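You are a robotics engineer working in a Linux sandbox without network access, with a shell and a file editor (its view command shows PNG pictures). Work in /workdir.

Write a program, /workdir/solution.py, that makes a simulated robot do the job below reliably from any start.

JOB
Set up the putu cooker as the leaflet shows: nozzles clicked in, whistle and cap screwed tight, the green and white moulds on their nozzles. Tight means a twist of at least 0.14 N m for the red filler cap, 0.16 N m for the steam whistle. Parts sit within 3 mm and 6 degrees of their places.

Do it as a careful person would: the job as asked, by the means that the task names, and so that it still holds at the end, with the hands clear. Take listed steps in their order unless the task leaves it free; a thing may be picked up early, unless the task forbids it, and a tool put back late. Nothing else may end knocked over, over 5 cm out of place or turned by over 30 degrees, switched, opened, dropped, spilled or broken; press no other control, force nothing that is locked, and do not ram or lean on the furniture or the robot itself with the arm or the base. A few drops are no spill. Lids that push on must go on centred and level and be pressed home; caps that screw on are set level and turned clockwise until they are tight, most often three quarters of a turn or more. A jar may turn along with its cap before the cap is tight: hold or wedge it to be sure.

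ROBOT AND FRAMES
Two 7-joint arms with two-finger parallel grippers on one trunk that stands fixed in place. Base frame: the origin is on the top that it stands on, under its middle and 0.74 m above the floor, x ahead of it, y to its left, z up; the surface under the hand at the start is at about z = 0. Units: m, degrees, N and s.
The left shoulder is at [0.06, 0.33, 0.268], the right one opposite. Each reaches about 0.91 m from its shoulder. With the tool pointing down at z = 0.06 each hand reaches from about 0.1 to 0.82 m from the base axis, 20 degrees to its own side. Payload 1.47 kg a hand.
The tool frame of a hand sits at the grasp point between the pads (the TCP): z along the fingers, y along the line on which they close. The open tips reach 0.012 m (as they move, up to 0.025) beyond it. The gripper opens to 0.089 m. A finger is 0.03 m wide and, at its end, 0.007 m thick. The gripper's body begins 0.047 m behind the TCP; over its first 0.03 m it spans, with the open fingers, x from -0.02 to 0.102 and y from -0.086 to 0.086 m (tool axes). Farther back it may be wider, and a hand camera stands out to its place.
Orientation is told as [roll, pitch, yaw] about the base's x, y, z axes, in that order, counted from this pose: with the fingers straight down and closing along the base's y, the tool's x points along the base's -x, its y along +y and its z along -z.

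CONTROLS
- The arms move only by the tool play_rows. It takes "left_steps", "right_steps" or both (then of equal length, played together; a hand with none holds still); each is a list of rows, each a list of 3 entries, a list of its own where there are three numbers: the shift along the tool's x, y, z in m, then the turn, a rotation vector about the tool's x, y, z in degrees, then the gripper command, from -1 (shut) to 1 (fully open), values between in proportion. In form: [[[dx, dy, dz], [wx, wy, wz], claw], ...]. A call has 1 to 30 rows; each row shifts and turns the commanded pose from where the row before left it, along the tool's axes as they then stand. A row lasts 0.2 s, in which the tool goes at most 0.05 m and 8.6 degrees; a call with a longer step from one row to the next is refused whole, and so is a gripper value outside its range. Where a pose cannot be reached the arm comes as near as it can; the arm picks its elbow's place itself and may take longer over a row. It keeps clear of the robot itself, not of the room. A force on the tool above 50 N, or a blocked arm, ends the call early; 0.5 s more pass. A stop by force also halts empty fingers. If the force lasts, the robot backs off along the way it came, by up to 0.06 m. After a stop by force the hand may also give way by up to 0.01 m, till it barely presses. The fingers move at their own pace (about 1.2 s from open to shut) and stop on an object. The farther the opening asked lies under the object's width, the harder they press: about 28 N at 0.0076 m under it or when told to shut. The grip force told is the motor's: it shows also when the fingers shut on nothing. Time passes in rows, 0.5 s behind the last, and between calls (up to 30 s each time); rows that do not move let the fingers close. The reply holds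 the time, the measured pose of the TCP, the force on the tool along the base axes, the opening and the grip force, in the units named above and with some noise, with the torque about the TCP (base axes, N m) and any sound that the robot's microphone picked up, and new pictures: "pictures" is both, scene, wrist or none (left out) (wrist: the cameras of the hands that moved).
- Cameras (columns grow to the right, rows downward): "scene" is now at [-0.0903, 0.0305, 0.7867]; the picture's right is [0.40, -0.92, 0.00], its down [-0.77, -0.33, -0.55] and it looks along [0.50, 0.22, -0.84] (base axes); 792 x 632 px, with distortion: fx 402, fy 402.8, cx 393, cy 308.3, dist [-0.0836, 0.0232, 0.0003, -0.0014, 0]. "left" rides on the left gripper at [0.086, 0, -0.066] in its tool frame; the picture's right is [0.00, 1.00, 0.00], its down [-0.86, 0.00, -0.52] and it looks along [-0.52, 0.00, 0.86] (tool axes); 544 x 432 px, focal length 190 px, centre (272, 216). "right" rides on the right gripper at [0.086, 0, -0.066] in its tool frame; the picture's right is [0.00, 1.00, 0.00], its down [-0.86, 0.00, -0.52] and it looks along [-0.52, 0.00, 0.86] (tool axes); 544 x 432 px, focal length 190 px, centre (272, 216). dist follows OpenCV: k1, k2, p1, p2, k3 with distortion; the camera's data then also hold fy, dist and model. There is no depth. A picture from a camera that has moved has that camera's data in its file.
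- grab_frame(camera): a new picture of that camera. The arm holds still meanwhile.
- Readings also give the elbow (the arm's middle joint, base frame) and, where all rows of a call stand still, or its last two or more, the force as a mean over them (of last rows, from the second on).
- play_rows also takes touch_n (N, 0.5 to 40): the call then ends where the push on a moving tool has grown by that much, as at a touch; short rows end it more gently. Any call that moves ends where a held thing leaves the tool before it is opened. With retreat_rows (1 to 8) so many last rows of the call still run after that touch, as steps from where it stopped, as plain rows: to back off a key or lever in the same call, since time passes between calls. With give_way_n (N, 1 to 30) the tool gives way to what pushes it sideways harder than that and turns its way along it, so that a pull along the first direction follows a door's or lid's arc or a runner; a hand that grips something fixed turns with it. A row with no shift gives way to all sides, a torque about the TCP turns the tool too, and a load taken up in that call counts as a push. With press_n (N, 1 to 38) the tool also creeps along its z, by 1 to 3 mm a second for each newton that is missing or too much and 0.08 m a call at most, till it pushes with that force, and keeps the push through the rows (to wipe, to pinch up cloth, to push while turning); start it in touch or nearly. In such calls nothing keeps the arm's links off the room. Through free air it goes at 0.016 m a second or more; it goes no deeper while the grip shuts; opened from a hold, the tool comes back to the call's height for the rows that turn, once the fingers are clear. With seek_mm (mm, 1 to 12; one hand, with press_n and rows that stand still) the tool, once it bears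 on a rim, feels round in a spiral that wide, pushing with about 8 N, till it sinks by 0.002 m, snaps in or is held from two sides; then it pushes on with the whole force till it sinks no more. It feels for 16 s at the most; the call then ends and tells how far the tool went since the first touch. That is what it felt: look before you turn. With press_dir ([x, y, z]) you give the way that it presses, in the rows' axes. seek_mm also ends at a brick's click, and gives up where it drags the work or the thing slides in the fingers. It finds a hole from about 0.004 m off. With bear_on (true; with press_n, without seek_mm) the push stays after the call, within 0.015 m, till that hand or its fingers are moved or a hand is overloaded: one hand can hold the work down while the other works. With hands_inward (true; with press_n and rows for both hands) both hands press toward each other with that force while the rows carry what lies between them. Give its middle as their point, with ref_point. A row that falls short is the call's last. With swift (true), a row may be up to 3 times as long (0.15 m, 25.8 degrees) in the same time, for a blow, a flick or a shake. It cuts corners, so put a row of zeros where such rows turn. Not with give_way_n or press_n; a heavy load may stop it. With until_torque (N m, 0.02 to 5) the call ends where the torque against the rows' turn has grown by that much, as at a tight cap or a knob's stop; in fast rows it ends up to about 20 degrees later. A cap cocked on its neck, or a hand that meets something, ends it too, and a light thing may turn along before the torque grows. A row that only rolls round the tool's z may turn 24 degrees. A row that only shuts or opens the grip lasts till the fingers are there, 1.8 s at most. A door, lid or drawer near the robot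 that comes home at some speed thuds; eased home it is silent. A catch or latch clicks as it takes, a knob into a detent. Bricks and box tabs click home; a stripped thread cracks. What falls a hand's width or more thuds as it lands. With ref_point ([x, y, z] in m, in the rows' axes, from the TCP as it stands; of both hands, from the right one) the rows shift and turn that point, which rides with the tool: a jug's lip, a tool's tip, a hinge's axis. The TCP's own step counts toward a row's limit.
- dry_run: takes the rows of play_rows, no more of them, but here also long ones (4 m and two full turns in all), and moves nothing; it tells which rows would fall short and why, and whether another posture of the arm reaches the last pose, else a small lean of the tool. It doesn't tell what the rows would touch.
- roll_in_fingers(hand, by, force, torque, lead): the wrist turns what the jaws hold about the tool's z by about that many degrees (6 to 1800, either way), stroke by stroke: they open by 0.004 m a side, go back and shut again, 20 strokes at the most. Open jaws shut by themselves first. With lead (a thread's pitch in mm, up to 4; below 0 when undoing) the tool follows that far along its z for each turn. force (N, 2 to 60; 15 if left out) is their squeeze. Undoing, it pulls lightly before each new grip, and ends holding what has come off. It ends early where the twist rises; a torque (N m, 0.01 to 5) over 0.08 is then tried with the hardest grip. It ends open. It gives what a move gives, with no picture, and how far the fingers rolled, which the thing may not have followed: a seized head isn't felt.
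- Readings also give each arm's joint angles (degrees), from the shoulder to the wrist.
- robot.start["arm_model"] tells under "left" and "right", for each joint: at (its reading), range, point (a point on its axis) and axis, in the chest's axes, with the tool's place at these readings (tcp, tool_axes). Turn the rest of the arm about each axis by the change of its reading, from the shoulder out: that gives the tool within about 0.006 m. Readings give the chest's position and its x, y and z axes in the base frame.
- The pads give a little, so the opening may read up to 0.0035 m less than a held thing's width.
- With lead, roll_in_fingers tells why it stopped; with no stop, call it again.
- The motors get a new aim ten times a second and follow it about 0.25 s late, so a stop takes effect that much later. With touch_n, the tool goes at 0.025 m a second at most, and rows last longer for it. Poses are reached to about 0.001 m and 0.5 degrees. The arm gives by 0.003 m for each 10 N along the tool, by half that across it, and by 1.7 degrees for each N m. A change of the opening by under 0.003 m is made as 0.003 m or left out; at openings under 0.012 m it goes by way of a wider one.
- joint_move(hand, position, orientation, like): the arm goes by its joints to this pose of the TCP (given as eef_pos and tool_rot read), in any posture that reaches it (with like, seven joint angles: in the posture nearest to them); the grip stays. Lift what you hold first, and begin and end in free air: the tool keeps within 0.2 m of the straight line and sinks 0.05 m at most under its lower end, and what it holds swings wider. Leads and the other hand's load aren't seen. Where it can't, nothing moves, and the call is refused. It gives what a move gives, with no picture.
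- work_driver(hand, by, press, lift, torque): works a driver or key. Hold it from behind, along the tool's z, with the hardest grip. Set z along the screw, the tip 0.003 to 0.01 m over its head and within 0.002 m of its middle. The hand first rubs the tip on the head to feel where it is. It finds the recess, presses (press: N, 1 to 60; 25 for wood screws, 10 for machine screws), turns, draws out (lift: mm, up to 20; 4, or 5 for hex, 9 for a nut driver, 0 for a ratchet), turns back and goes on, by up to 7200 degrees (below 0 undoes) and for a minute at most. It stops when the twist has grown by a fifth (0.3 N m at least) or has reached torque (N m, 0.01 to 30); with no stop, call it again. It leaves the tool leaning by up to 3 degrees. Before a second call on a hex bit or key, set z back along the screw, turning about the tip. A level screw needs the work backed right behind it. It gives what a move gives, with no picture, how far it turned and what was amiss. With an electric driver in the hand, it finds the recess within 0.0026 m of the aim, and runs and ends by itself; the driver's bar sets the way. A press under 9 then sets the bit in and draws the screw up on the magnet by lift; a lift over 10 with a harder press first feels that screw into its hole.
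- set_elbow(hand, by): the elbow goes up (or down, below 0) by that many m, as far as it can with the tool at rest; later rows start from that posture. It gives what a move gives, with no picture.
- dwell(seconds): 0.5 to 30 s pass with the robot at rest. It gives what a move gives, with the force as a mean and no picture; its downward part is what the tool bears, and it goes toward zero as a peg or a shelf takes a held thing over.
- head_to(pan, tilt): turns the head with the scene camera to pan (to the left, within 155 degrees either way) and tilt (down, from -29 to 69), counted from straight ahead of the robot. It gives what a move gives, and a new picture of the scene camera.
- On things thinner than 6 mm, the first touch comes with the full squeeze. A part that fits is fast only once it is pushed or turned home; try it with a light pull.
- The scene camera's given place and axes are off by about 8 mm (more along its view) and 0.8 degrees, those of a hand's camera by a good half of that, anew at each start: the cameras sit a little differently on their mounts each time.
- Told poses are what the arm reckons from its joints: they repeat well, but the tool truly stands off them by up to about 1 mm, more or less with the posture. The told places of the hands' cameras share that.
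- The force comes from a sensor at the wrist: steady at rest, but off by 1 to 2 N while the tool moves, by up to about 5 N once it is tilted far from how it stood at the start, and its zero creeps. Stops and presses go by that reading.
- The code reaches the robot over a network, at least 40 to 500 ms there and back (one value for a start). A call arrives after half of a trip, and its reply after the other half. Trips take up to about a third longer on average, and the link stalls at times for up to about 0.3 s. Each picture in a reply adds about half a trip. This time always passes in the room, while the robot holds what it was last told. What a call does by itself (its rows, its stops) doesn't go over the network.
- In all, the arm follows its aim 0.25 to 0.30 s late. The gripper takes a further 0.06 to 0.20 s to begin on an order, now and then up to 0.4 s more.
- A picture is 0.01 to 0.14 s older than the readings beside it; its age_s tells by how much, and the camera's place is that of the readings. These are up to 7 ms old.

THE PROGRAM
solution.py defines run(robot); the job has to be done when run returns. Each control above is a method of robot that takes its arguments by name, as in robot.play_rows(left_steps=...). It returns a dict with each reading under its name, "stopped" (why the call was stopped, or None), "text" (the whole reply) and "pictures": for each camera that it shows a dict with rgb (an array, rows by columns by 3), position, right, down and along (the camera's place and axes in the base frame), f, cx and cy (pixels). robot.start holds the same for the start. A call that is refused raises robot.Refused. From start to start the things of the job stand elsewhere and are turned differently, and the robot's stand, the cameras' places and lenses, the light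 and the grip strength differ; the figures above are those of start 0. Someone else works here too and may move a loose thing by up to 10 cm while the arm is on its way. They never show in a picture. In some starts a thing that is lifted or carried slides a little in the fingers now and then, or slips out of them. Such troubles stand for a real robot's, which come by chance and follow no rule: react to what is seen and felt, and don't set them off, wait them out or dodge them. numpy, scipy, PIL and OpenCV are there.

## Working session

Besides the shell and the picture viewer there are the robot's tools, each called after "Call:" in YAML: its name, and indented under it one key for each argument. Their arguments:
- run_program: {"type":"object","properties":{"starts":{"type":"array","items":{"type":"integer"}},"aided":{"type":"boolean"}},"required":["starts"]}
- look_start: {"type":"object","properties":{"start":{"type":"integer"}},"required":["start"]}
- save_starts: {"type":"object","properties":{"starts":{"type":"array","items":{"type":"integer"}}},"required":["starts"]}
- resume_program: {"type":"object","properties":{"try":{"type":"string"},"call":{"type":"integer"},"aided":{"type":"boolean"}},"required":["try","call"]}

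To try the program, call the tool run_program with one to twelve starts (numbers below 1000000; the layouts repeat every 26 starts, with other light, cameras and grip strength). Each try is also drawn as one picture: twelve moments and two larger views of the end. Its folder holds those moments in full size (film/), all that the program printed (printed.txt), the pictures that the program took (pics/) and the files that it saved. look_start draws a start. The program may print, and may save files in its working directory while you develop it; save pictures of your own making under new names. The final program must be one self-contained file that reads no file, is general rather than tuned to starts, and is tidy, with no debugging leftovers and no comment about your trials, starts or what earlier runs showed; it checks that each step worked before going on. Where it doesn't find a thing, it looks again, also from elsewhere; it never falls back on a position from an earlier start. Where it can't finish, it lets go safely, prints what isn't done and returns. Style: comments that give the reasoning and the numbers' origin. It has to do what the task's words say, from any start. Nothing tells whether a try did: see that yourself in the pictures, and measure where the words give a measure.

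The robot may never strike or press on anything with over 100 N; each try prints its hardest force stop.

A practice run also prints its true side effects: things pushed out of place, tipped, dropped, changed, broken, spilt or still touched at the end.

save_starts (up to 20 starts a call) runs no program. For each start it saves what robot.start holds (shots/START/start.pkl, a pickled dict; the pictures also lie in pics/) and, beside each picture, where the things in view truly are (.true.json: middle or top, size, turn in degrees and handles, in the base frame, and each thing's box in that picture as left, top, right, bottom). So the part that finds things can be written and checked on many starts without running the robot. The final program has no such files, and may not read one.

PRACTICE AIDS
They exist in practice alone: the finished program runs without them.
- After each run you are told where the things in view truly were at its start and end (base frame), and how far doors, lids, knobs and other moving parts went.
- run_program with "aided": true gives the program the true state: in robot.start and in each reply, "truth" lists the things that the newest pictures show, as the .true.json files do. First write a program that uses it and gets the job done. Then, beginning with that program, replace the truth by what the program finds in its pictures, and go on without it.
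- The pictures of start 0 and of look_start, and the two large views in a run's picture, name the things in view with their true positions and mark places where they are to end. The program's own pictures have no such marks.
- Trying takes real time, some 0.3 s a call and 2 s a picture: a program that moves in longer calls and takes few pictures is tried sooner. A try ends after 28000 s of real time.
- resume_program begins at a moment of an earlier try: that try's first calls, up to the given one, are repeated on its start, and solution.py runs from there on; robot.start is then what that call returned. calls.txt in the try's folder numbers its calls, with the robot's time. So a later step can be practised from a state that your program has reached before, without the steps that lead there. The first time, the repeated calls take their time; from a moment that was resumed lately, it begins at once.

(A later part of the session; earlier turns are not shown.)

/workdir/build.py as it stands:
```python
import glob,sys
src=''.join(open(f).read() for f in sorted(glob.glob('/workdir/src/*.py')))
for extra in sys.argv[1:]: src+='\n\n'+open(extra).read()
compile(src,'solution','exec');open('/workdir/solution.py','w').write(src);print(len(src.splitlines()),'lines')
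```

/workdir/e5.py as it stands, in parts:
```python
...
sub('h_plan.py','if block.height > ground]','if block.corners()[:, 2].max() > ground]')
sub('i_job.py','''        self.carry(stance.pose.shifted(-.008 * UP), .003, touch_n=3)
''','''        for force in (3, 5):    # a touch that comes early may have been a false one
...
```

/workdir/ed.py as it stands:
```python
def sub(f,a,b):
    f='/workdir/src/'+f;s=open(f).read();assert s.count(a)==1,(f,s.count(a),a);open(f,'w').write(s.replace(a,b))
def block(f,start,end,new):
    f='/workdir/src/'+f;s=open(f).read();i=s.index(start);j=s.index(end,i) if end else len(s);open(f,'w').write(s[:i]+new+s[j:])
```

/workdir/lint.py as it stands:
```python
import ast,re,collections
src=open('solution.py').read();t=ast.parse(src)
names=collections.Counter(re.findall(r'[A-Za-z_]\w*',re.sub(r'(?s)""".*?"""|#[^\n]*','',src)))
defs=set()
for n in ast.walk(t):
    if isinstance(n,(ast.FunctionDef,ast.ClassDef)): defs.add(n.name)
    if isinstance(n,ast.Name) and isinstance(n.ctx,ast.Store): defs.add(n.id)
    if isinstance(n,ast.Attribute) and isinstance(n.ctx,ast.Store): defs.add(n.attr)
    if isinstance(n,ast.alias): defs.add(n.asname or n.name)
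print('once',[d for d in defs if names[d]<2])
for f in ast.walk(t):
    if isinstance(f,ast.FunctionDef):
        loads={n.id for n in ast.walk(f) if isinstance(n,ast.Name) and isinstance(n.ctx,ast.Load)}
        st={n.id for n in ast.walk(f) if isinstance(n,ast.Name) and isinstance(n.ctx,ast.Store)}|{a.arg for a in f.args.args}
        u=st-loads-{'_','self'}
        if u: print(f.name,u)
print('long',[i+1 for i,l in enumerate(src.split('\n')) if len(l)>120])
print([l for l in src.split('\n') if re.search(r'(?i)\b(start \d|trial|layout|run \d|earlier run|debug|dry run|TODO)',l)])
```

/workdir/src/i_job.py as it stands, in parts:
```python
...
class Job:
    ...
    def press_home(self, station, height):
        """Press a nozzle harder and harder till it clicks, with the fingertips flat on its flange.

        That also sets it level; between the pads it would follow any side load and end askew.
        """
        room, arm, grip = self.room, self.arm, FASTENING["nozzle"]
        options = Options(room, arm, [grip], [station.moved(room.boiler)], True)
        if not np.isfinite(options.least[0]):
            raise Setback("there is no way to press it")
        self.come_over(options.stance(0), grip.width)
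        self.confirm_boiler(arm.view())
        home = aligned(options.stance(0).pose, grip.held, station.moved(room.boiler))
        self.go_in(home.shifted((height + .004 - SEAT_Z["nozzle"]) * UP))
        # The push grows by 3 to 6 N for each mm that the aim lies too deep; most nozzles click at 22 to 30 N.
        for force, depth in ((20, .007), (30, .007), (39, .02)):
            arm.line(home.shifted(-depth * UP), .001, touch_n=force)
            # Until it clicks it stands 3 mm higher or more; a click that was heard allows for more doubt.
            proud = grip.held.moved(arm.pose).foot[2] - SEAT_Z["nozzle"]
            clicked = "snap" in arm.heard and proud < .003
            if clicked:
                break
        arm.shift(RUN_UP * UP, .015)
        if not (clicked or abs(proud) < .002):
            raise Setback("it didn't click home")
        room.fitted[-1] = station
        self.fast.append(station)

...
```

```bash
cd /workdir && cat src/c_boiler.py
```

```text
# ---------------------------------------------------------------- finding the boiler

CELL = .002     # the grid on which pictures are laid flat


def grid_about(centre, reach):
    """The grid's x and y values within reach (one number, or one for each) of a place."""
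    return [c + np.arange(-r, r + 1e-6, CELL) for c, r in zip(centre, np.broadcast_to(reach, 2))]


def ring_mean(image, inner, outer):
    """The mean between two radii round each cell of the grid."""
    steps = np.arange(-round(outer / CELL), round(outer / CELL) + 1) * CELL
    radius = np.hypot(*np.meshgrid(steps, steps))
    kernel = ((radius >= inner) & (radius <= outer)).astype(np.float32)
    return cv2.filter2D(image, -1, kernel / kernel.sum())


def mark_map(view, mark, xs, ys):
    """How much each place looks like this fitting or part seen from above: 0 to 1, a third where unseen."""
    if mark.kind in ("socket", "neck"):
        grey, known = view.rectified(view.grey, xs, ys, mark.top[2])
        radii = (.004, .007, .016) if mark.kind == "socket" else (.009, .014, .024)
        darkness = 1 - ring_mean(grey, 0, radii[0]) / (ring_mean(grey, *radii[1:]) + 8)
        likeness = ramp(darkness, .05, .7)
    else:
        colour, known = view.rectified(view.colour(mark.kind), xs, ys, mark.centre[2])
        radius = np.median(mark.profile[:, 0])
        likeness = ramp(ring_mean(colour, 0, radius) - 2 * ring_mean(colour, 3 * radius, 4 * radius), 0, 1)
    return np.where(known, np.sqrt(likeness), 1 / 3).astype(np.float32)


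def marks_of(fitted):
    """The topmost thing at each of the lid's six places."""
    return list({tuple(part.foot[:2]): part for part in FITTINGS + fitted}.values())


def spot_boiler(view, fitted, centre, reach, yaws):
    """Slide and turn the pattern of the lid's six marks over the flattened view: the best pose and its score."""
    xs, ys = grid_about(centre, np.add(reach, .09))
    marks = marks_of(fitted)
    maps = {kind: mark_map(view, mark, xs, ys) for kind, mark in {mark.kind: mark for mark in marks}.items()}
    # A camera that is not yet calibrated misjudges the pattern's size by a cell or two.
    maps = {kind: (likeness + grown(likeness, 1) + grown(likeness, 2)) / 3 for kind, likeness in maps.items()}
    rim, best = round(.09 / CELL), (-1, None)
    for yaw in yaws:
        total = 0
        for mark in marks:
            i, j = np.round(turn(UP, yaw) @ mark.foot / CELL).astype(int)[:2] + rim
            total = total + maps[mark.kind][i:i + len(xs) - 2 * rim, j:j + len(ys) - 2 * rim]
        i, j = np.unravel_index(total.argmax(), total.shape)
        if total[i, j] > best[0]:
            best = total[i, j], flat_pose(xs[i + rim], ys[j + rim], yaw)
    return best[1], float(best[0]) / len(marks)


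def spot_again(view, boiler, fitted, reach):
    """The same within reach and 15 degrees of an earlier pose."""
    return spot_boiler(view, fitted, boiler.p, reach, boiler.yaw + np.arange(-15, 16, 1.5))


def boiler_guesses(views, fitted):
    """Each view's best pose for the boiler; those that the other views bear out come first."""
    guesses = [spot_boiler(view, fitted, view.tool.p, .35, np.arange(0, 360, 3))[0] for view in views]
    guesses.sort(key=lambda guess: -sum(spot_again(view, guess, fitted, .012)[1] for view in views))
    return [guess for k, guess in enumerate(guesses)
            if all(np.linalg.norm(guess.apply(STUD + (0,)) - other.apply(STUD + (0,))) > .03 for other in guesses[:k])]


def mark_centres(view, boiler, fitted):
    """Where each mark shows best within 8 mm of its place, as a pair of crossed edges."""
    edges = []
    for mark in (mark.moved(boiler) for mark in marks_of(fitted)):
        xs, ys = grid_about(mark.foot, .04)
        likeness = mark_map(view, mark, xs, ys).ravel()
        places = lattice(xs, ys, [(mark.top if mark.kind in ("socket", "neck") else mark.centre)[2]])
        likeness[np.linalg.norm(places - places.mean(0), axis=1) > .0081] = 0
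        if likeness.max() > .55:
            seen = view.project(places[likeness > .9 * likeness.max()].mean(0))
            edges.append(Edges(view, np.tile(places.mean(0), (2, 1)), np.tile(seen, (2, 1)), np.eye(2)))
    return edges


def boiler_edges(view, boiler, fitted, reach, held=None):
    """The edges of the six marks in a view: the dark bores and neck, or the outlines of what covers them."""
    marks = [mark.moved(boiler) for mark in marks_of(fitted)]
    in_hand = [held.moved(view.tool)] if held else []
    edges = []
    for mark in marks:
        nearer = [other for other in marks if other is not mark and other.kind in SEAT_Z]
        hidden = view.cover(nearer + in_hand)
        if mark.kind in ("socket", "neck"):
            # Seen at more than 50 degrees, a bore shows mostly its shiny wall.
            if mark.kind == "neck" or angle_between(unit(view.camera.p - mark.top), UP) < 50:
                edges.append(rim_edges(view, mark.top, TOP_DISC[mark.kind], reach, hidden))
        elif view.shows(mark.top[None])[0]:
            edges += part_edges(mark, view, reach, hidden)
    return edges


def matches(views, boiler, fitted, held=None):
    """For each mark that fits in a view, its number of edge points within 1.2 pixels of their places: 12 or more."""
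    counts = [(np.abs(e.misfit()) < 1.2).sum() for view in views for e in boiler_edges(view, boiler, fitted, 2.5, held)]
    return [count for count in counts if count >= 12]


def nudged(boiler, x):
    """The boiler's pose after a shift by x[0], x[1] and a turn that moves its far marks by x[2]."""
    return boiler @ flat_pose(x[0], x[1], math.degrees(x[2] / .08))


def fit_boiler(views, boiler, fitted, held):
    """The boiler's pose from these views, beginning within a few millimetres; and the matches for it."""
    for reach in (5, 3, 2, 1.5):
        edges, back = [e for view in views for e in boiler_edges(view, boiler, fitted, reach, held)], boiler.inverse()
        boiler = nudged(boiler, robust_fit(
            lambda x: np.concatenate([e.misfit(nudged(boiler, x) @ back) for e in edges] + [x / .002]), 3, reach / 3))
    return boiler, matches(views, boiler, fitted, held)


def track_boiler(views, boiler, fitted, held):
    """The boiler's pose, if it is still within 25 mm and 15 degrees of the last one; else None.

    Chance matches have a dozen or two of points each, true ones from 30 to over 100.
    """
    guesses = [boiler] + [spot_again(view, boiler, fitted, .025)[0] for view in views]
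    pose, counts = max((fit_boiler(views, guess, fitted, held) for guess in guesses), key=lambda fit: sum(fit[1]))
    return pose if sum(count >= 25 for count in counts) >= 3 else None


def calibrate(views, boiler, fitted):
    """How the camera sits on its mount, and the boiler's pose, from views of it from several sides.

    A wrong mount shifts the boiler in a way that turns with the hand, so the two can be told apart;
    the known size of the pattern gives the camera's height. None if under three views bear it out.
    """
    mount = np.zeros(6)
    for view in views:
        view.mount(mount)
    poses = [spot_again(view, boiler, fitted, .03)[0] for view in views]
    for reach in (None, None, 4, 3, 2, 1.5, 1.5):
        edges = [(e, pose.inverse()) for view, pose in zip(views, poses) for e in
                 (boiler_edges(view, pose, fitted, reach) if reach else mark_centres(view, pose, fitted))]

        def residuals(x):
            for view in views:
                view.mount(mount + x[3:])
            pose = nudged(boiler, x)
            # The mount is told to be off by about 3 mm and 0.005 rad in each axis. Only that tells
            # a turn of the camera from one of the boiler, so it comes in shares too small to be outliers.
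            prior = (mount + x[3:]) / np.repeat([.003, .005], 3)
            return np.concatenate([e.misfit(pose @ back) for e, back in edges] + [np.repeat(prior / 15, 450)])

        x = robust_fit(residuals, 9, reach / 3 if reach else 4)
        residuals(x)
        mount, boiler = mount + x[3:], nudged(boiler, x)
        poses = [boiler] * len(views)
    good = sum(len(matches([view], boiler, fitted)) >= 3 for view in views)
    return (mount, boiler) if good >= 3 else None
```

```bash
cd /workdir
cat > e7.py <<'EOF'
from ed import *
sub('i_job.py','most nozzles click at 22 to 30 N.','a push fit takes up to about 35 N.')
EOF
python3 e7.py && python3 build.py && python3 lint.py && cp solution.py clean_ctx9.py && grep -nE "truth|open\(|pickle|import time|start [0-9]|run [0-9]" solution.py; tail -25 solution.py
```

```text
2235 lines
once ['run', '__matmul__']
fitting_options {'cost'}
long []
[]
        return False

    def install(self, station):
        """Work at a station till its part is home. That takes four steps if all goes well."""
        for _ in range(2):
            if self.persist(station.name, lambda: self.advance(station), 9):
                return True
            self.persist("laying it aside", self.lay_aside, 3)
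        return False


def run(robot):
    job, done = Job(robot), dict.fromkeys(STATIONS, False)
    nozzles, moulds = STATIONS[2:6], STATIONS[6:]
    if job.persist("looking round", job.survey, 3):
        # A part that can't be had at first may be easier to get at once the others are out of the way.
        for station in 2 * STATIONS[:6]:
            done[station] = done[station] or job.install(station)
        # The moulds only stand on their nozzles, so a second round makes sure that they still do.
        for nozzle, mould in 2 * list(zip(nozzles, moulds)):
            done[mould] = done[nozzle] and job.install(mould)
    job.persist("withdrawing", job.withdraw, 3)
    for station in STATIONS:
        if not done[station]:
            print(f"not done: the {station.name} at {station.foot[:2]} from the boiler's middle")
```

Call:
run_program:
  starts: [78,79,80,81,82,83,84,85,86,87,88,89]

```text
start 78: the program ran to its end; ended at 1453 s after 651 calls; force stops 0; side effects: none; picture: runs/041_start78/film.png
truly, at the start (base frame, m): putu boiler middle [0.381, 0.149, 0.052], turned 88.0 degrees; bamboo mould of green dough middle [0.38, -0.069, 0.042], turned -86.0 degrees; bamboo mould of white dough middle [0.46, -0.064, 0.042], turned -86.0 degrees; bamboo mould of white dough middle [0.465, -0.143, 0.042], turned -86.0 degrees; bamboo mould of green dough middle [0.386, -0.149, 0.042], turned -86.0 degrees; steam nozzle middle [0.405, 0.365, 0.029], turned 83.0 degrees; steam nozzle middle [0.473, 0.493, 0.029], turned 93.0 degrees; steam nozzle middle [0.212, 0.463, 0.029], turned 90.0 degrees; steam nozzle middle [0.32, 0.544, 0.029], turned 48.0 degrees; red filler cap middle [0.305, 0.46, 0.019], turned -83.0 degrees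; steam whistle middle [0.195, 0.531, 0.021], turned 69.0 degrees; packed snack box middle [0.651, 0.4, 0.229], turned -90.0 degrees; nozzle board middle [0.329, 0.47, 0.012], turned -95.0 degrees; packed snack box middle [0.655, 0.596, 0.174], turned -87.0 degrees; packed snack box middle [0.661, 0.398, 0.174], turned -92.0 degrees; mould tray middle [0.423, -0.106, 0.007], turned -86.0 degrees
truly, at the end (base frame, m): putu boiler middle [0.381, 0.149, 0.052], turned 88.0 degrees; bamboo mould of green dough middle [0.341, 0.151, 0.14], turned -30.0 degrees; bamboo mould of white dough middle [0.339, 0.08, 0.14], turned -174.0 degrees; bamboo mould of white dough middle [0.422, 0.148, 0.14], turned -131.0 degrees; bamboo mould of green dough middle [0.419, 0.077, 0.14], turned -161.0 degrees; steam nozzle middle [0.339, 0.079, 0.106], turned 39.0 degrees; steam nozzle middle [0.341, 0.151, 0.106], turned -116.0 degrees; steam nozzle middle [0.419, 0.076, 0.106], turned 59.0 degrees; steam nozzle middle [0.421, 0.148, 0.106], turned -44.0 degrees; red filler cap middle [0.426, 0.22, 0.094], turned -126.0 degrees; steam whistle middle [0.339, 0.223, 0.121], turned -145.0 degrees; red checked towel middle [0.101, -0.532, 0.023], its own corners [[0.197, -0.478, 0.01], [0.129, -0.556, 0.001], [0.009, -0.62, 0.001], [0.134, -0.478, 0.02]], 20% lying open
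green mould: it slipped out of the fingers

start 79: the program ran to its end; ended at 1311 s after 558 calls; force stops 0; side effects: none; picture: runs/041_start79/film.png
truly, at the start (base frame, m): putu boiler middle [0.349, 0.036, 0.052], turned -91.0 degrees; bamboo mould of green dough middle [0.387, -0.198, 0.042], turned -88.0 degrees; bamboo mould of white dough middle [0.467, -0.195, 0.042], turned -88.0 degrees; bamboo mould of white dough middle [0.47, -0.275, 0.042], turned -88.0 degrees; bamboo mould of green dough middle [0.39, -0.278, 0.042], turned -88.0 degrees; steam nozzle middle [0.32, 0.341, 0.027], turned -130.0 degrees; steam nozzle middle [0.485, 0.28, 0.029], turned -37.0 degrees; steam nozzle middle [0.267, 0.229, 0.029], turned -138.0 degrees; steam nozzle middle [0.313, 0.474, 0.017], turned -107.0 degrees; red filler cap middle [0.378, 0.228, 0.019], turned 22.0 degrees; steam whistle middle [0.378, 0.456, 0.017], turned 67.0 degrees; leaflet middle [0.643, -0.077, 0.133], turned -88.0 degrees; packed snack box middle [0.651, 0.3, 0.229], turned -90.0 degrees; nozzle board middle [0.348, 0.326, 0.012], turned -95.0 degrees; mould tray middle [0.428, -0.237, 0.007], turned -88.0 degrees; packed snack box middle [0.661, 0.298, 0.174], turned -92.0 degrees
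truly, at the end (base frame, m): putu boiler middle [0.347, 0.038, 0.052], turned -91.0 degrees; bamboo mould of green dough middle [0.387, 0.038, 0.141], turned 152.0 degrees; bamboo mould of white dough middle [0.388, 0.109, 0.14], turned -12.0 degrees; bamboo mould of white dough middle [0.307, 0.038, 0.14], turned 62.0 degrees; bamboo mould of green dough middle [0.308, 0.111, 0.14], turned 47.0 degrees; steam nozzle middle [0.308, 0.111, 0.106], turned 85.0 degrees; steam nozzle middle [0.387, 0.038, 0.106], turned -67.0 degrees; steam nozzle middle [0.388, 0.11, 0.106], turned 26.0 degrees; steam nozzle middle [0.307, 0.039, 0.106], turned 13.0 degrees; red filler cap middle [0.304, -0.033, 0.094], turned -172.0 degrees; steam whistle middle [0.391, -0.034, 0.121], turned 116.0 degrees; red checked towel middle [0.101, -0.631, 0.023], its own corners [[0.197, -0.578, 0.01], [0.129, -0.656, 0.001], [0.009, -0.72, 0.001], [0.134, -0.578, 0.02]], 20% lying open

start 80: the program ran to its end; ended at 1356 s after 614 calls; force stops 0; side effects: none; picture: runs/041_start80/film.png
truly, at the start (base frame, m): putu boiler middle [0.344, 0.082, 0.052], turned -93.0 degrees; bamboo mould of green dough middle [0.383, -0.127, 0.042], turned -91.0 degrees; bamboo mould of white dough middle [0.463, -0.129, 0.042], turned -91.0 degrees; bamboo mould of white dough middle [0.461, -0.209, 0.042], turned -91.0 degrees; bamboo mould of green dough middle [0.381, -0.207, 0.042], turned -91.0 degrees; steam nozzle middle [0.336, 0.276, 0.029], turned 94.0 degrees; steam nozzle middle [0.237, 0.369, 0.029], turned 165.0 degrees; steam nozzle middle [0.203, 0.258, 0.029], turned 65.0 degrees; red filler cap middle [0.486, 0.438, 0.017], turned -71.0 degrees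; steam whistle middle [0.455, 0.26, 0.021], turned -35.0 degrees; packed snack box middle [0.651, 0.35, 0.229], turned -90.0 degrees; packed snack box middle [0.655, 0.546, 0.174], turned -87.0 degrees; leaflet middle [0.642, -0.075, 0.133], turned -94.0 degrees; packed snack box middle [0.661, 0.348, 0.174], turned -92.0 degrees; mould tray middle [0.422, -0.168, 0.007], turned -91.0 degrees; nozzle board middle [0.335, 0.375, 0.012], turned -90.0 degrees
truly, at the end (base frame, m): putu boiler middle [0.344, 0.082, 0.052], turned -93.0 degrees; bamboo mould of green dough middle [0.384, 0.08, 0.14], turned -121.0 degrees; bamboo mould of white dough middle [0.388, 0.152, 0.14], turned -76.0 degrees; bamboo mould of white dough middle [0.304, 0.085, 0.14], turned 44.0 degrees; bamboo mould of green dough middle [0.308, 0.156, 0.14], turned 44.0 degrees; steam nozzle middle [0.388, 0.152, 0.106], turned -132.0 degrees; steam nozzle middle [0.308, 0.156, 0.106], turned 60.0 degrees; steam nozzle middle [0.384, 0.08, 0.106], turned 169.0 degrees; steam nozzle middle [0.304, 0.084, 0.106], turned 16.0 degrees; red filler cap middle [0.298, 0.013, 0.094], turned 84.0 degrees; steam whistle middle [0.384, 0.008, 0.121], turned -174.0 degrees; red checked towel middle [0.101, -0.582, 0.023], its own corners [[0.197, -0.528, 0.01], [0.129, -0.606, 0.001], [0.009, -0.67, 0.001], [0.134, -0.528, 0.02]], 20% lying open
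cap: as it now sits in the fingers, the hand has no room
whistle: the arm was stopped on its way: stopped (left hand): the held thing left the tool; the commanded pose is now the measured one

start 81: the program ran to its end; ended at 1311 s after 613 calls; force stops 0; side effects: none; picture: runs/041_start81/film.png
truly, at the start (base frame, m): putu boiler middle [0.377, 0.14, 0.052], turned -93.0 degrees; bamboo mould of green dough middle [0.378, -0.105, 0.042], turned -81.0 degrees; bamboo mould of white dough middle [0.457, -0.092, 0.042], turned -81.0 degrees; bamboo mould of white dough middle [0.469, -0.171, 0.042], turned -81.0 degrees; bamboo mould of green dough middle [0.39, -0.184, 0.042], turned -81.0 degrees; steam nozzle middle [0.189, 0.526, 0.019], turned 124.0 degrees; steam nozzle middle [0.303, 0.399, 0.027], turned -11.0 degrees; steam nozzle middle [0.41, 0.438, 0.029], turned -96.0 degrees; steam nozzle middle [0.287, 0.536, 0.029], turned -61.0 degrees; red filler cap middle [0.458, 0.312, 0.019], turned 170.0 degrees; steam whistle middle [0.487, 0.361, 0.017], turned -46.0 degrees; leaflet middle [0.648, 0.014, 0.133], turned -91.0 degrees; mould tray middle [0.424, -0.138, 0.007], turned -81.0 degrees
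truly, at the end (base frame, m): putu boiler middle [0.375, 0.141, 0.052], turned -94.0 degrees; bamboo mould of green dough middle [0.415, 0.139, 0.14], turned 144.0 degrees; bamboo mould of white dough middle [0.421, 0.21, 0.14], turned 9.0 degrees; bamboo mould of white dough middle [0.335, 0.144, 0.14], turned 55.0 degrees; bamboo mould of green dough middle [0.339, 0.215, 0.14], turned 54.0 degrees; steam nozzle middle [0.336, 0.143, 0.106], turned -134.0 degrees; steam nozzle middle [0.42, 0.21, 0.106], turned -87.0 degrees; steam nozzle middle [0.415, 0.138, 0.106], turned -142.0 degrees; steam nozzle middle [0.34, 0.215, 0.106], turned 59.0 degrees; red filler cap middle [0.329, 0.071, 0.094], turned -40.0 degrees; steam whistle middle [0.416, 0.066, 0.121], turned -54.0 degrees; red checked towel middle [0.101, -0.532, 0.023], its own corners [[0.197, -0.478, 0.01], [0.129, -0.556, 0.001], [0.009, -0.62, 0.001], [0.134, -0.478, 0.02]], 20% lying open

start 82: the program ran to its end; ended at 1369 s after 604 calls; force stops 0; side effects: none; picture: runs/041_start82/film.png
truly, at the start (base frame, m): putu boiler middle [0.378, 0.131, 0.052], turned -93.0 degrees; bamboo mould of green dough middle [0.405, -0.084, 0.042], turned -92.0 degrees; bamboo mould of white dough middle [0.485, -0.086, 0.042], turned -92.0 degrees; bamboo mould of white dough middle [0.482, -0.166, 0.042], turned -92.0 degrees; bamboo mould of green dough middle [0.402, -0.164, 0.042], turned -92.0 degrees; steam nozzle middle [0.449, 0.524, 0.029], turned -126.0 degrees; steam nozzle middle [0.427, 0.41, 0.029], turned 98.0 degrees; steam nozzle middle [0.458, 0.332, 0.029], turned 123.0 degrees; steam nozzle middle [0.197, 0.62, 0.016], turned -76.0 degrees;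 red filler cap middle [0.326, 0.308, 0.019], turned 83.0 degrees; steam whistle middle [0.18, 0.387, 0.016], turned -156.0 degrees; leaflet middle [0.648, 0.023, 0.133], turned -90.0 degrees; mould tray middle [0.443, -0.125, 0.007], turned -92.0 degrees; packed snack box middle [0.651, 0.4, 0.229], turned -90.0 degrees; packed snack box middle [0.655, 0.596, 0.174], turned -87.0 degrees; nozzle board middle [0.335, 0.425, 0.012], turned -90.0 degrees
truly, at the end (base frame, m): putu boiler middle [0.377, 0.131, 0.052], turned -93.0 degrees; bamboo mould of green dough middle [0.418, 0.129, 0.14], turned 149.0 degrees; bamboo mould of white dough middle [0.421, 0.2, 0.14], turned -16.0 degrees; bamboo mould of white dough middle [0.338, 0.134, 0.14], turned 44.0 degrees; bamboo mould of green dough middle [0.341, 0.205, 0.14], turned 43.0 degrees; steam nozzle middle [0.341, 0.205, 0.106], turned -66.0 degrees; steam nozzle middle [0.417, 0.129, 0.106], turned 56.0 degrees; steam nozzle middle [0.421, 0.201, 0.106], turned 168.0 degrees; steam nozzle middle [0.337, 0.134, 0.106], turned 78.0 degrees; red filler cap middle [0.332, 0.062, 0.094], turned -141.0 degrees; steam whistle middle [0.419, 0.057, 0.121], turned 142.0 degrees; red checked towel middle [0.101, -0.532, 0.023], its own corners [[0.197, -0.478, 0.01], [0.129, -0.556, 0.001], [0.009, -0.62, 0.001], [0.134, -0.478, 0.02]], 20% lying open

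start 83: the program ran to its end; ended at 1392 s after 652 calls; force stops 0; side effects: none; picture: runs/041_start83/film.png
truly, at the start (base frame, m): putu boiler middle [0.341, 0.04, 0.052], turned -22.0 degrees; bamboo mould of green dough middle [0.398, -0.163, 0.042], turned -93.0 degrees; bamboo mould of white dough middle [0.478, -0.167, 0.042], turned -93.0 degrees; bamboo mould of white dough middle [0.474, -0.247, 0.042], turned -93.0 degrees; bamboo mould of green dough middle [0.394, -0.243, 0.042], turned -93.0 degrees; steam nozzle middle [0.278, 0.262, 0.029], turned 42.0 degrees; steam nozzle middle [0.347, 0.22, 0.029], turned -101.0 degrees; steam nozzle middle [0.429, 0.437, 0.029], turned -111.0 degrees; steam nozzle middle [0.374, 0.302, 0.029], turned -172.0 degrees; red filler cap middle [0.46, 0.357, 0.019], turned 43.0 degrees; steam whistle middle [0.183, 0.339, 0.019], turned -179.0 degrees; packed snack box middle [0.651, 0.3, 0.229], turned -90.0 degrees; nozzle board middle [0.324, 0.321, 0.012], turned -93.0 degrees; mould tray middle [0.436, -0.205, 0.007], turned -93.0 degrees; leaflet middle [0.646, -0.122, 0.133], turned -90.0 degrees; packed snack box middle [0.661, 0.298, 0.174], turned -92.0 degrees
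truly, at the end (base frame, m): putu boiler middle [0.341, 0.04, 0.052], turned -22.0 degrees; bamboo mould of green dough middle [0.355, 0.078, 0.14], turned -138.0 degrees; bamboo mould of white dough middle [0.289, 0.105, 0.141], turned 42.0 degrees; bamboo mould of white dough middle [0.326, 0.004, 0.14], turned 117.0 degrees; bamboo mould of green dough middle [0.259, 0.03, 0.14], turned 102.0 degrees; steam nozzle middle [0.356, 0.077, 0.106], turned 132.0 degrees; steam nozzle middle [0.289, 0.104, 0.106], turned 108.0 degrees; steam nozzle middle [0.326, 0.003, 0.106], turned -107.0 degrees; steam nozzle middle [0.259, 0.03, 0.106], turned -51.0 degrees; red filler cap middle [0.392, -0.025, 0.094], turned 45.0 degrees; steam whistle middle [0.424, 0.055, 0.121], turned 52.0 degrees; red checked towel middle [0.101, -0.632, 0.023], its own corners [[0.197, -0.578, 0.01], [0.129, -0.656, 0.001], [0.009, -0.72, 0.001], [0.134, -0.578, 0.02]], 20% lying open
cap: the arm was stopped on its way: stopped (left hand): the held thing left the tool; the commanded pose is now the measured one

start 84: the program ran to its end; ended at 1424 s after 675 calls; force stops 0; side effects: none; picture: runs/041_start84/film.png
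truly, at the start (base frame, m): putu boiler middle [0.345, 0.131, 0.052], turned -88.0 degrees; bamboo mould of green dough middle [0.381, -0.092, 0.042], turned -80.0 degrees; bamboo mould of white dough middle [0.459, -0.078, 0.042], turned -80.0 degrees; bamboo mould of white dough middle [0.474, -0.157, 0.042], turned -80.0 degrees; bamboo mould of green dough middle [0.395, -0.171, 0.042], turned -80.0 degrees; steam nozzle middle [0.389, 0.544, 0.029], turned -131.0 degrees; steam nozzle middle [0.32, 0.315, 0.029], turned 125.0 degrees; steam nozzle middle [0.288, 0.446, 0.029], turned 158.0 degrees; steam nozzle middle [0.45, 0.408, 0.029], turned 65.0 degrees; red filler cap middle [0.422, 0.338, 0.019], turned -111.0 degrees; steam whistle middle [0.464, 0.479, 0.021], turned 111.0 degrees; packed snack box middle [0.651, 0.4, 0.229], turned -90.0 degrees; packed snack box middle [0.661, 0.398, 0.174], turned -92.0 degrees; packed snack box middle [0.655, 0.596, 0.174], turned -87.0 degrees; mould tray middle [0.427, -0.125, 0.007], turned -80.0 degrees; leaflet middle [0.65, -0.02, 0.133], turned -91.0 degrees
truly, at the end (base frame, m): putu boiler middle [0.338, 0.134, 0.052], turned -87.0 degrees; bamboo mould of green dough middle [0.379, 0.136, 0.14], turned -125.0 degrees; bamboo mould of white dough middle [0.374, 0.208, 0.14], turned 10.0 degrees; bamboo mould of white dough middle [0.298, 0.131, 0.14], turned 146.0 degrees; bamboo mould of green dough middle [0.294, 0.203, 0.14], turned 56.0 degrees; steam nozzle middle [0.295, 0.204, 0.106], turned -12.0 degrees; steam nozzle middle [0.374, 0.208, 0.106], turned -85.0 degrees; steam nozzle middle [0.378, 0.136, 0.106], turned -120.0 degrees; steam nozzle middle [0.298, 0.132, 0.106], turned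 -17.0 degrees; red filler cap middle [0.3, 0.06, 0.094], turned 23.0 degrees; steam whistle middle [0.387, 0.064, 0.121], turned -53.0 degrees; red checked towel middle [0.101, -0.532, 0.023], its own corners [[0.197, -0.478, 0.01], [0.129, -0.556, 0.001], [0.009, -0.62, 0.001], [0.134, -0.478, 0.02]], 20% lying open
nozzle: it doesn't show on its station
nozzle: it doesn't stand on its station
nozzle: it is no longer where it was

start 85: the program ran to its end; ended at 1497 s after 648 calls; force stops 0; side effects: none; picture: runs/041_start85/film.png
truly, at the start (base frame, m): putu boiler middle [0.368, 0.095, 0.052], turned -85.0 degrees; bamboo mould of green dough middle [0.383, -0.133, 0.042], turned -83.0 degrees; bamboo mould of white dough middle [0.462, -0.124, 0.042], turned -83.0 degrees; bamboo mould of white dough middle [0.472, -0.203, 0.042], turned -83.0 degrees; bamboo mould of green dough middle [0.393, -0.213, 0.042], turned -83.0 degrees; steam nozzle middle [0.299, 0.3, 0.029], turned -114.0 degrees; steam nozzle middle [0.238, 0.254, 0.029], turned -93.0 degrees; steam nozzle middle [0.184, 0.425, 0.019], turned -125.0 degrees; steam nozzle middle [0.317, 0.499, 0.029], turned 53.0 degrees; red filler cap middle [0.419, 0.474, 0.019], turned 92.0 degrees; steam whistle middle [0.434, 0.283, 0.021], turned 126.0 degrees; packed snack box middle [0.651, 0.35, 0.229], turned -90.0 degrees; nozzle board middle [0.335, 0.375, 0.012], turned -90.0 degrees; mould tray middle [0.427, -0.168, 0.007], turned -83.0 degrees; packed snack box middle [0.661, 0.348, 0.174], turned -92.0 degrees; leaflet middle [0.642, 0.0, 0.133], turned -89.0 degrees
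truly, at the end (base frame, m): putu boiler middle [0.369, 0.095, 0.052], turned -85.0 degrees; bamboo mould of green dough middle [0.408, 0.098, 0.14], turned -113.0 degrees; bamboo mould of white dough middle [0.403, 0.17, 0.14], turned 7.0 degrees; bamboo mould of white dough middle [0.329, 0.092, 0.14], turned 147.0 degrees; bamboo mould of green dough middle [0.323, 0.164, 0.14], turned 53.0 degrees; steam nozzle middle [0.408, 0.098, 0.106], turned 52.0 degrees; steam nozzle middle [0.402, 0.17, 0.106], turned 42.0 degrees; steam nozzle middle [0.323, 0.163, 0.106], turned -61.0 degrees; steam nozzle middle [0.329, 0.091, 0.106], turned 18.0 degrees; red filler cap middle [0.333, 0.019, 0.094], turned -108.0 degrees; steam whistle middle [0.419, 0.027, 0.121], turned -95.0 degrees; red checked towel middle [0.101, -0.582, 0.023], its own corners [[0.197, -0.528, 0.01], [0.129, -0.606, 0.001], [0.009, -0.67, 0.001], [0.134, -0.528, 0.02]], 20% lying open
cap: the arm was stopped on its way: stopped (left hand): the held thing left the tool; the commanded pose is now the measured one
nozzle: the arm was stopped on its way: stopped (left hand): the held thing left the tool; the commanded pose is now the measured one

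start 86: the program ran to its end; ended at 1354 s after 637 calls; force stops 0; side effects: none; picture: runs/041_start86/film.png
truly, at the start (base frame, m): putu boiler middle [0.239, 0.479, 0.052], turned -88.0 degrees; bamboo mould of green dough middle [0.217, 0.259, 0.042], turned -88.0 degrees; bamboo mould of white dough middle [0.297, 0.262, 0.042], turned -88.0 degrees; bamboo mould of white dough middle [0.3, 0.182, 0.042], turned -88.0 degrees; bamboo mould of green dough middle [0.22, 0.179, 0.042], turned -88.0 degrees; steam nozzle middle [0.342, 0.861, 0.019], turned -147.0 degrees; steam nozzle middle [0.035, 0.743, 0.019], turned -78.0 degrees; steam nozzle middle [0.09, 0.914, 0.019], turned -93.0 degrees; steam nozzle middle [0.179, 0.785, 0.027], turned -142.0 degrees; red filler cap middle [0.128, 0.655, 0.019], turned 106.0 degrees; steam whistle middle [0.231, 0.694, 0.021], turned 7.0 degrees; banana leaf bundle middle [0.505, -0.11, 0.164], turned -91.0 degrees; banana leaf bundle middle [0.505, -0.11, 0.012], turned -89.0 degrees; leaflet middle [0.484, 0.315, 0.133], turned -95.0 degrees; mould tray middle [0.259, 0.22, 0.007], turned -88.0 degrees; nozzle board middle [0.185, 0.775, 0.012], turned -90.0 degrees
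truly, at the end (base frame, m): putu boiler middle [0.239, 0.479, 0.052], turned -88.0 degrees; bamboo mould of green dough middle [0.279, 0.481, 0.14], turned -178.0 degrees; bamboo mould of white dough middle [0.276, 0.553, 0.14], turned -74.0 degrees; bamboo mould of white dough middle [0.199, 0.478, 0.14], turned 144.0 degrees; bamboo mould of green dough middle [0.195, 0.55, 0.14], turned 51.0 degrees; steam nozzle middle [0.196, 0.549, 0.106], turned -26.0 degrees; steam nozzle middle [0.199, 0.478, 0.106], turned 84.0 degrees; steam nozzle middle [0.276, 0.553, 0.106], turned -18.0 degrees; red filler cap middle [0.2, 0.405, 0.094], turned -116.0 degrees; steam whistle middle [0.287, 0.409, 0.121], turned -68.0 degrees; nozzle board middle [0.185, 0.775, 0.012], turned -90.0 degrees

start 87: the program ran to its end; ended at 1417 s after 609 calls; force stops 0; side effects: none; picture: runs/041_start87/film.png
truly, at the start (base frame, m): putu boiler middle [0.361, 0.138, 0.052], turned -90.0 degrees; bamboo mould of green dough middle [0.402, -0.079, 0.042], turned -93.0 degrees; bamboo mould of white dough middle [0.482, -0.082, 0.042], turned -93.0 degrees; bamboo mould of white dough middle [0.478, -0.162, 0.042], turned -93.0 degrees; bamboo mould of green dough middle [0.398, -0.159, 0.042], turned -93.0 degrees; steam nozzle middle [0.442, 0.372, 0.029], turned -70.0 degrees; steam nozzle middle [0.464, 0.472, 0.019], turned -115.0 degrees; steam nozzle middle [0.433, 0.56, 0.029], turned 15.0 degrees; steam nozzle middle [0.185, 0.349, 0.029], turned 49.0 degrees; red filler cap middle [0.279, 0.332, 0.019], turned -79.0 degrees; steam whistle middle [0.17, 0.461, 0.018], turned 129.0 degrees; leaflet middle [0.655, -0.027, 0.133], turned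 -89.0 degrees; packed snack box middle [0.651, 0.4, 0.229], turned -90.0 degrees; packed snack box middle [0.654, 0.596, 0.174], turned -87.0 degrees; nozzle board middle [0.314, 0.45, 0.012], turned -90.0 degrees; mould tray middle [0.44, -0.121, 0.007], turned -93.0 degrees
truly, at the end (base frame, m): putu boiler middle [0.361, 0.137, 0.052], turned -90.0 degrees; bamboo mould of green dough middle [0.401, 0.137, 0.14], turned 150.0 degrees; bamboo mould of white dough middle [0.402, 0.209, 0.14], turned -6.0 degrees; bamboo mould of white dough middle [0.321, 0.138, 0.14], turned 132.0 degrees; bamboo mould of green dough middle [0.322, 0.21, 0.14], turned 39.0 degrees; steam nozzle middle [0.401, 0.209, 0.106], turned -24.0 degrees; steam nozzle middle [0.321, 0.21, 0.106], turned 33.0 degrees; steam nozzle middle [0.321, 0.138, 0.106], turned -165.0 degrees; steam nozzle middle [0.401, 0.137, 0.106], turned 4.0 degrees; red filler cap middle [0.318, 0.066, 0.094], turned 73.0 degrees; steam whistle middle [0.405, 0.065, 0.121], turned -56.0 degrees; red checked towel middle [0.101, -0.531, 0.023], its own corners [[0.197, -0.478, 0.01], [0.129, -0.556, 0.001], [0.009, -0.62, 0.001], [0.134, -0.478, 0.02]], 20% lying open
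nozzle: the arm was stopped on its way: stopped (left hand): the held thing left the tool; the commanded pose is now the measured one

start 88: the program ran to its end; ended at 1530 s after 607 calls; force stops 0; side effects: none; picture: runs/041_start88/film.png
truly, at the start (base frame, m): putu boiler middle [0.331, 0.001, 0.052], turned 177.0 degrees; bamboo mould of green dough middle [0.369, -0.238, 0.042], turned -103.0 degrees; bamboo mould of white dough middle [0.447, -0.256, 0.042], turned -103.0 degrees; bamboo mould of white dough middle [0.429, -0.334, 0.042], turned -103.0 degrees; bamboo mould of green dough middle [0.351, -0.315, 0.042], turned -103.0 degrees; steam nozzle middle [0.449, 0.383, 0.029], turned 150.0 degrees; steam nozzle middle [0.357, 0.195, 0.029], turned -168.0 degrees; steam nozzle middle [0.358, 0.38, 0.029], turned -111.0 degrees; steam nozzle middle [0.427, 0.241, 0.029], turned 40.0 degrees; red filler cap middle [0.209, 0.233, 0.019], turned -166.0 degrees; steam whistle middle [0.209, 0.352, 0.021], turned -68.0 degrees; leaflet middle [0.641, -0.133, 0.133], turned -93.0 degrees; packed snack box middle [0.651, 0.25, 0.229], turned -90.0 degrees; mould tray middle [0.399, -0.286, 0.007], turned -103.0 degrees; packed snack box middle [0.661, 0.248, 0.174], turned -92.0 degrees; nozzle board middle [0.345, 0.276, 0.012], turned -88.0 degrees
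truly, at the end (base frame, m): putu boiler middle [0.328, 0.004, 0.052], turned 175.0 degrees; bamboo mould of green dough middle [0.325, -0.035, 0.14], turned 62.0 degrees; bamboo mould of white dough middle [0.397, -0.041, 0.14], turned -165.0 degrees; bamboo mould of white dough middle [0.332, 0.045, 0.14], turned -70.0 degrees; bamboo mould of green dough middle [0.403, 0.039, 0.14], turned -85.0 degrees; steam nozzle middle [0.331, 0.044, 0.106], turned 164.0 degrees; steam nozzle middle [0.397, -0.041, 0.106], turned 23.0 degrees; steam nozzle middle [0.403, 0.039, 0.106], turned -169.0 degrees; steam nozzle middle [0.325, -0.035, 0.106], turned 60.0 degrees; red filler cap middle [0.259, 0.052, 0.094], turned 14.0 degrees; steam whistle middle [0.253, -0.035, 0.121], turned 66.0 degrees; red checked towel middle [0.101, -0.682, 0.023], its own corners [[0.197, -0.628, 0.01], [0.129, -0.706, 0.001], [0.009, -0.77, 0.001], [0.134, -0.628, 0.02]], 20% lying open
nozzle: the arm was stopped on its way: stopped (left hand): the held thing left the tool; the commanded pose is now the measured one

start 89: the program ran to its end; ended at 1232 s after 589 calls; force stops 1, the hardest at 50 N; side effects: none; picture: runs/041_start89/film.png
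truly, at the start (base frame, m): putu boiler middle [0.355, 0.138, 0.052], turned -93.0 degrees; bamboo mould of green dough middle [0.374, -0.104, 0.042], turned -75.0 degrees; bamboo mould of white dough middle [0.451, -0.083, 0.042], turned -75.0 degrees; bamboo mould of white dough middle [0.472, -0.161, 0.042], turned -75.0 degrees; bamboo mould of green dough middle [0.394, -0.181, 0.042], turned -75.0 degrees; steam nozzle middle [0.358, 0.536, 0.029], turned 153.0 degrees; steam nozzle middle [0.235, 0.564, 0.019], turned -103.0 degrees; steam nozzle middle [0.278, 0.481, 0.029], turned -69.0 degrees; steam nozzle middle [0.235, 0.334, 0.029], turned 147.0 degrees; red filler cap middle [0.441, 0.32, 0.019], turned -15.0 degrees; steam whistle middle [0.436, 0.386, 0.021], turned -123.0 degrees; leaflet middle [0.655, -0.029, 0.133], turned -90.0 degrees; packed snack box middle [0.651, 0.4, 0.229], turned -90.0 degrees; nozzle board middle [0.335, 0.425, 0.012], turned -90.0 degrees; mould tray middle [0.423, -0.132, 0.007], turned -75.0 degrees; packed snack box middle [0.661, 0.398, 0.174], turned -92.0 degrees
truly, at the end (base frame, m): putu boiler middle [0.352, 0.139, 0.052], turned -93.0 degrees; bamboo mould of green dough middle [0.392, 0.137, 0.14], turned 150.0 degrees; bamboo mould of white dough middle [0.396, 0.209, 0.14], turned 15.0 degrees; bamboo mould of white dough middle [0.312, 0.141, 0.14], turned -141.0 degrees; bamboo mould of green dough middle [0.315, 0.212, 0.14], turned 60.0 degrees; steam nozzle middle [0.315, 0.212, 0.106], turned -87.0 degrees; steam nozzle middle [0.312, 0.141, 0.106], turned 77.0 degrees; steam nozzle middle [0.392, 0.137, 0.106], turned -127.0 degrees; steam nozzle middle [0.395, 0.209, 0.106], turned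 27.0 degrees; red filler cap middle [0.307, 0.069, 0.094], turned 138.0 degrees; steam whistle middle [0.394, 0.065, 0.121], turned -57.0 degrees; red checked towel middle [0.101, -0.531, 0.023], its own corners [[0.197, -0.478, 0.01], [0.129, -0.556, 0.001], [0.009, -0.62, 0.001], [0.134, -0.478, 0.02]], 20% lying open
white mould: it slipped out of the fingers
```

```bash
cd /workdir; ls runs/041_start84 runs/041_start84/pics | head -20; head -5 runs/041_start84/calls.txt; grep -il thud runs/041_*/calls.txt; grep -n "touch_n\|snap" runs/041_start84/calls.txt | head
```

```text
runs/041_start84:
calls.txt
film
film.png
pics
printed.txt
solution.py

runs/041_start84/pics:
000_left.json
000_left.png
000_right.json
000_right.png
000_scene.json
000_scene.png
008_left.json
008_left.png
012_left.json
012_left.png
017_left.json
1 1.6 s joint_move
2 3.5 s joint_move
3 6.0 s joint_move
4 7.8 s joint_move
5 9.2 s joint_move
```

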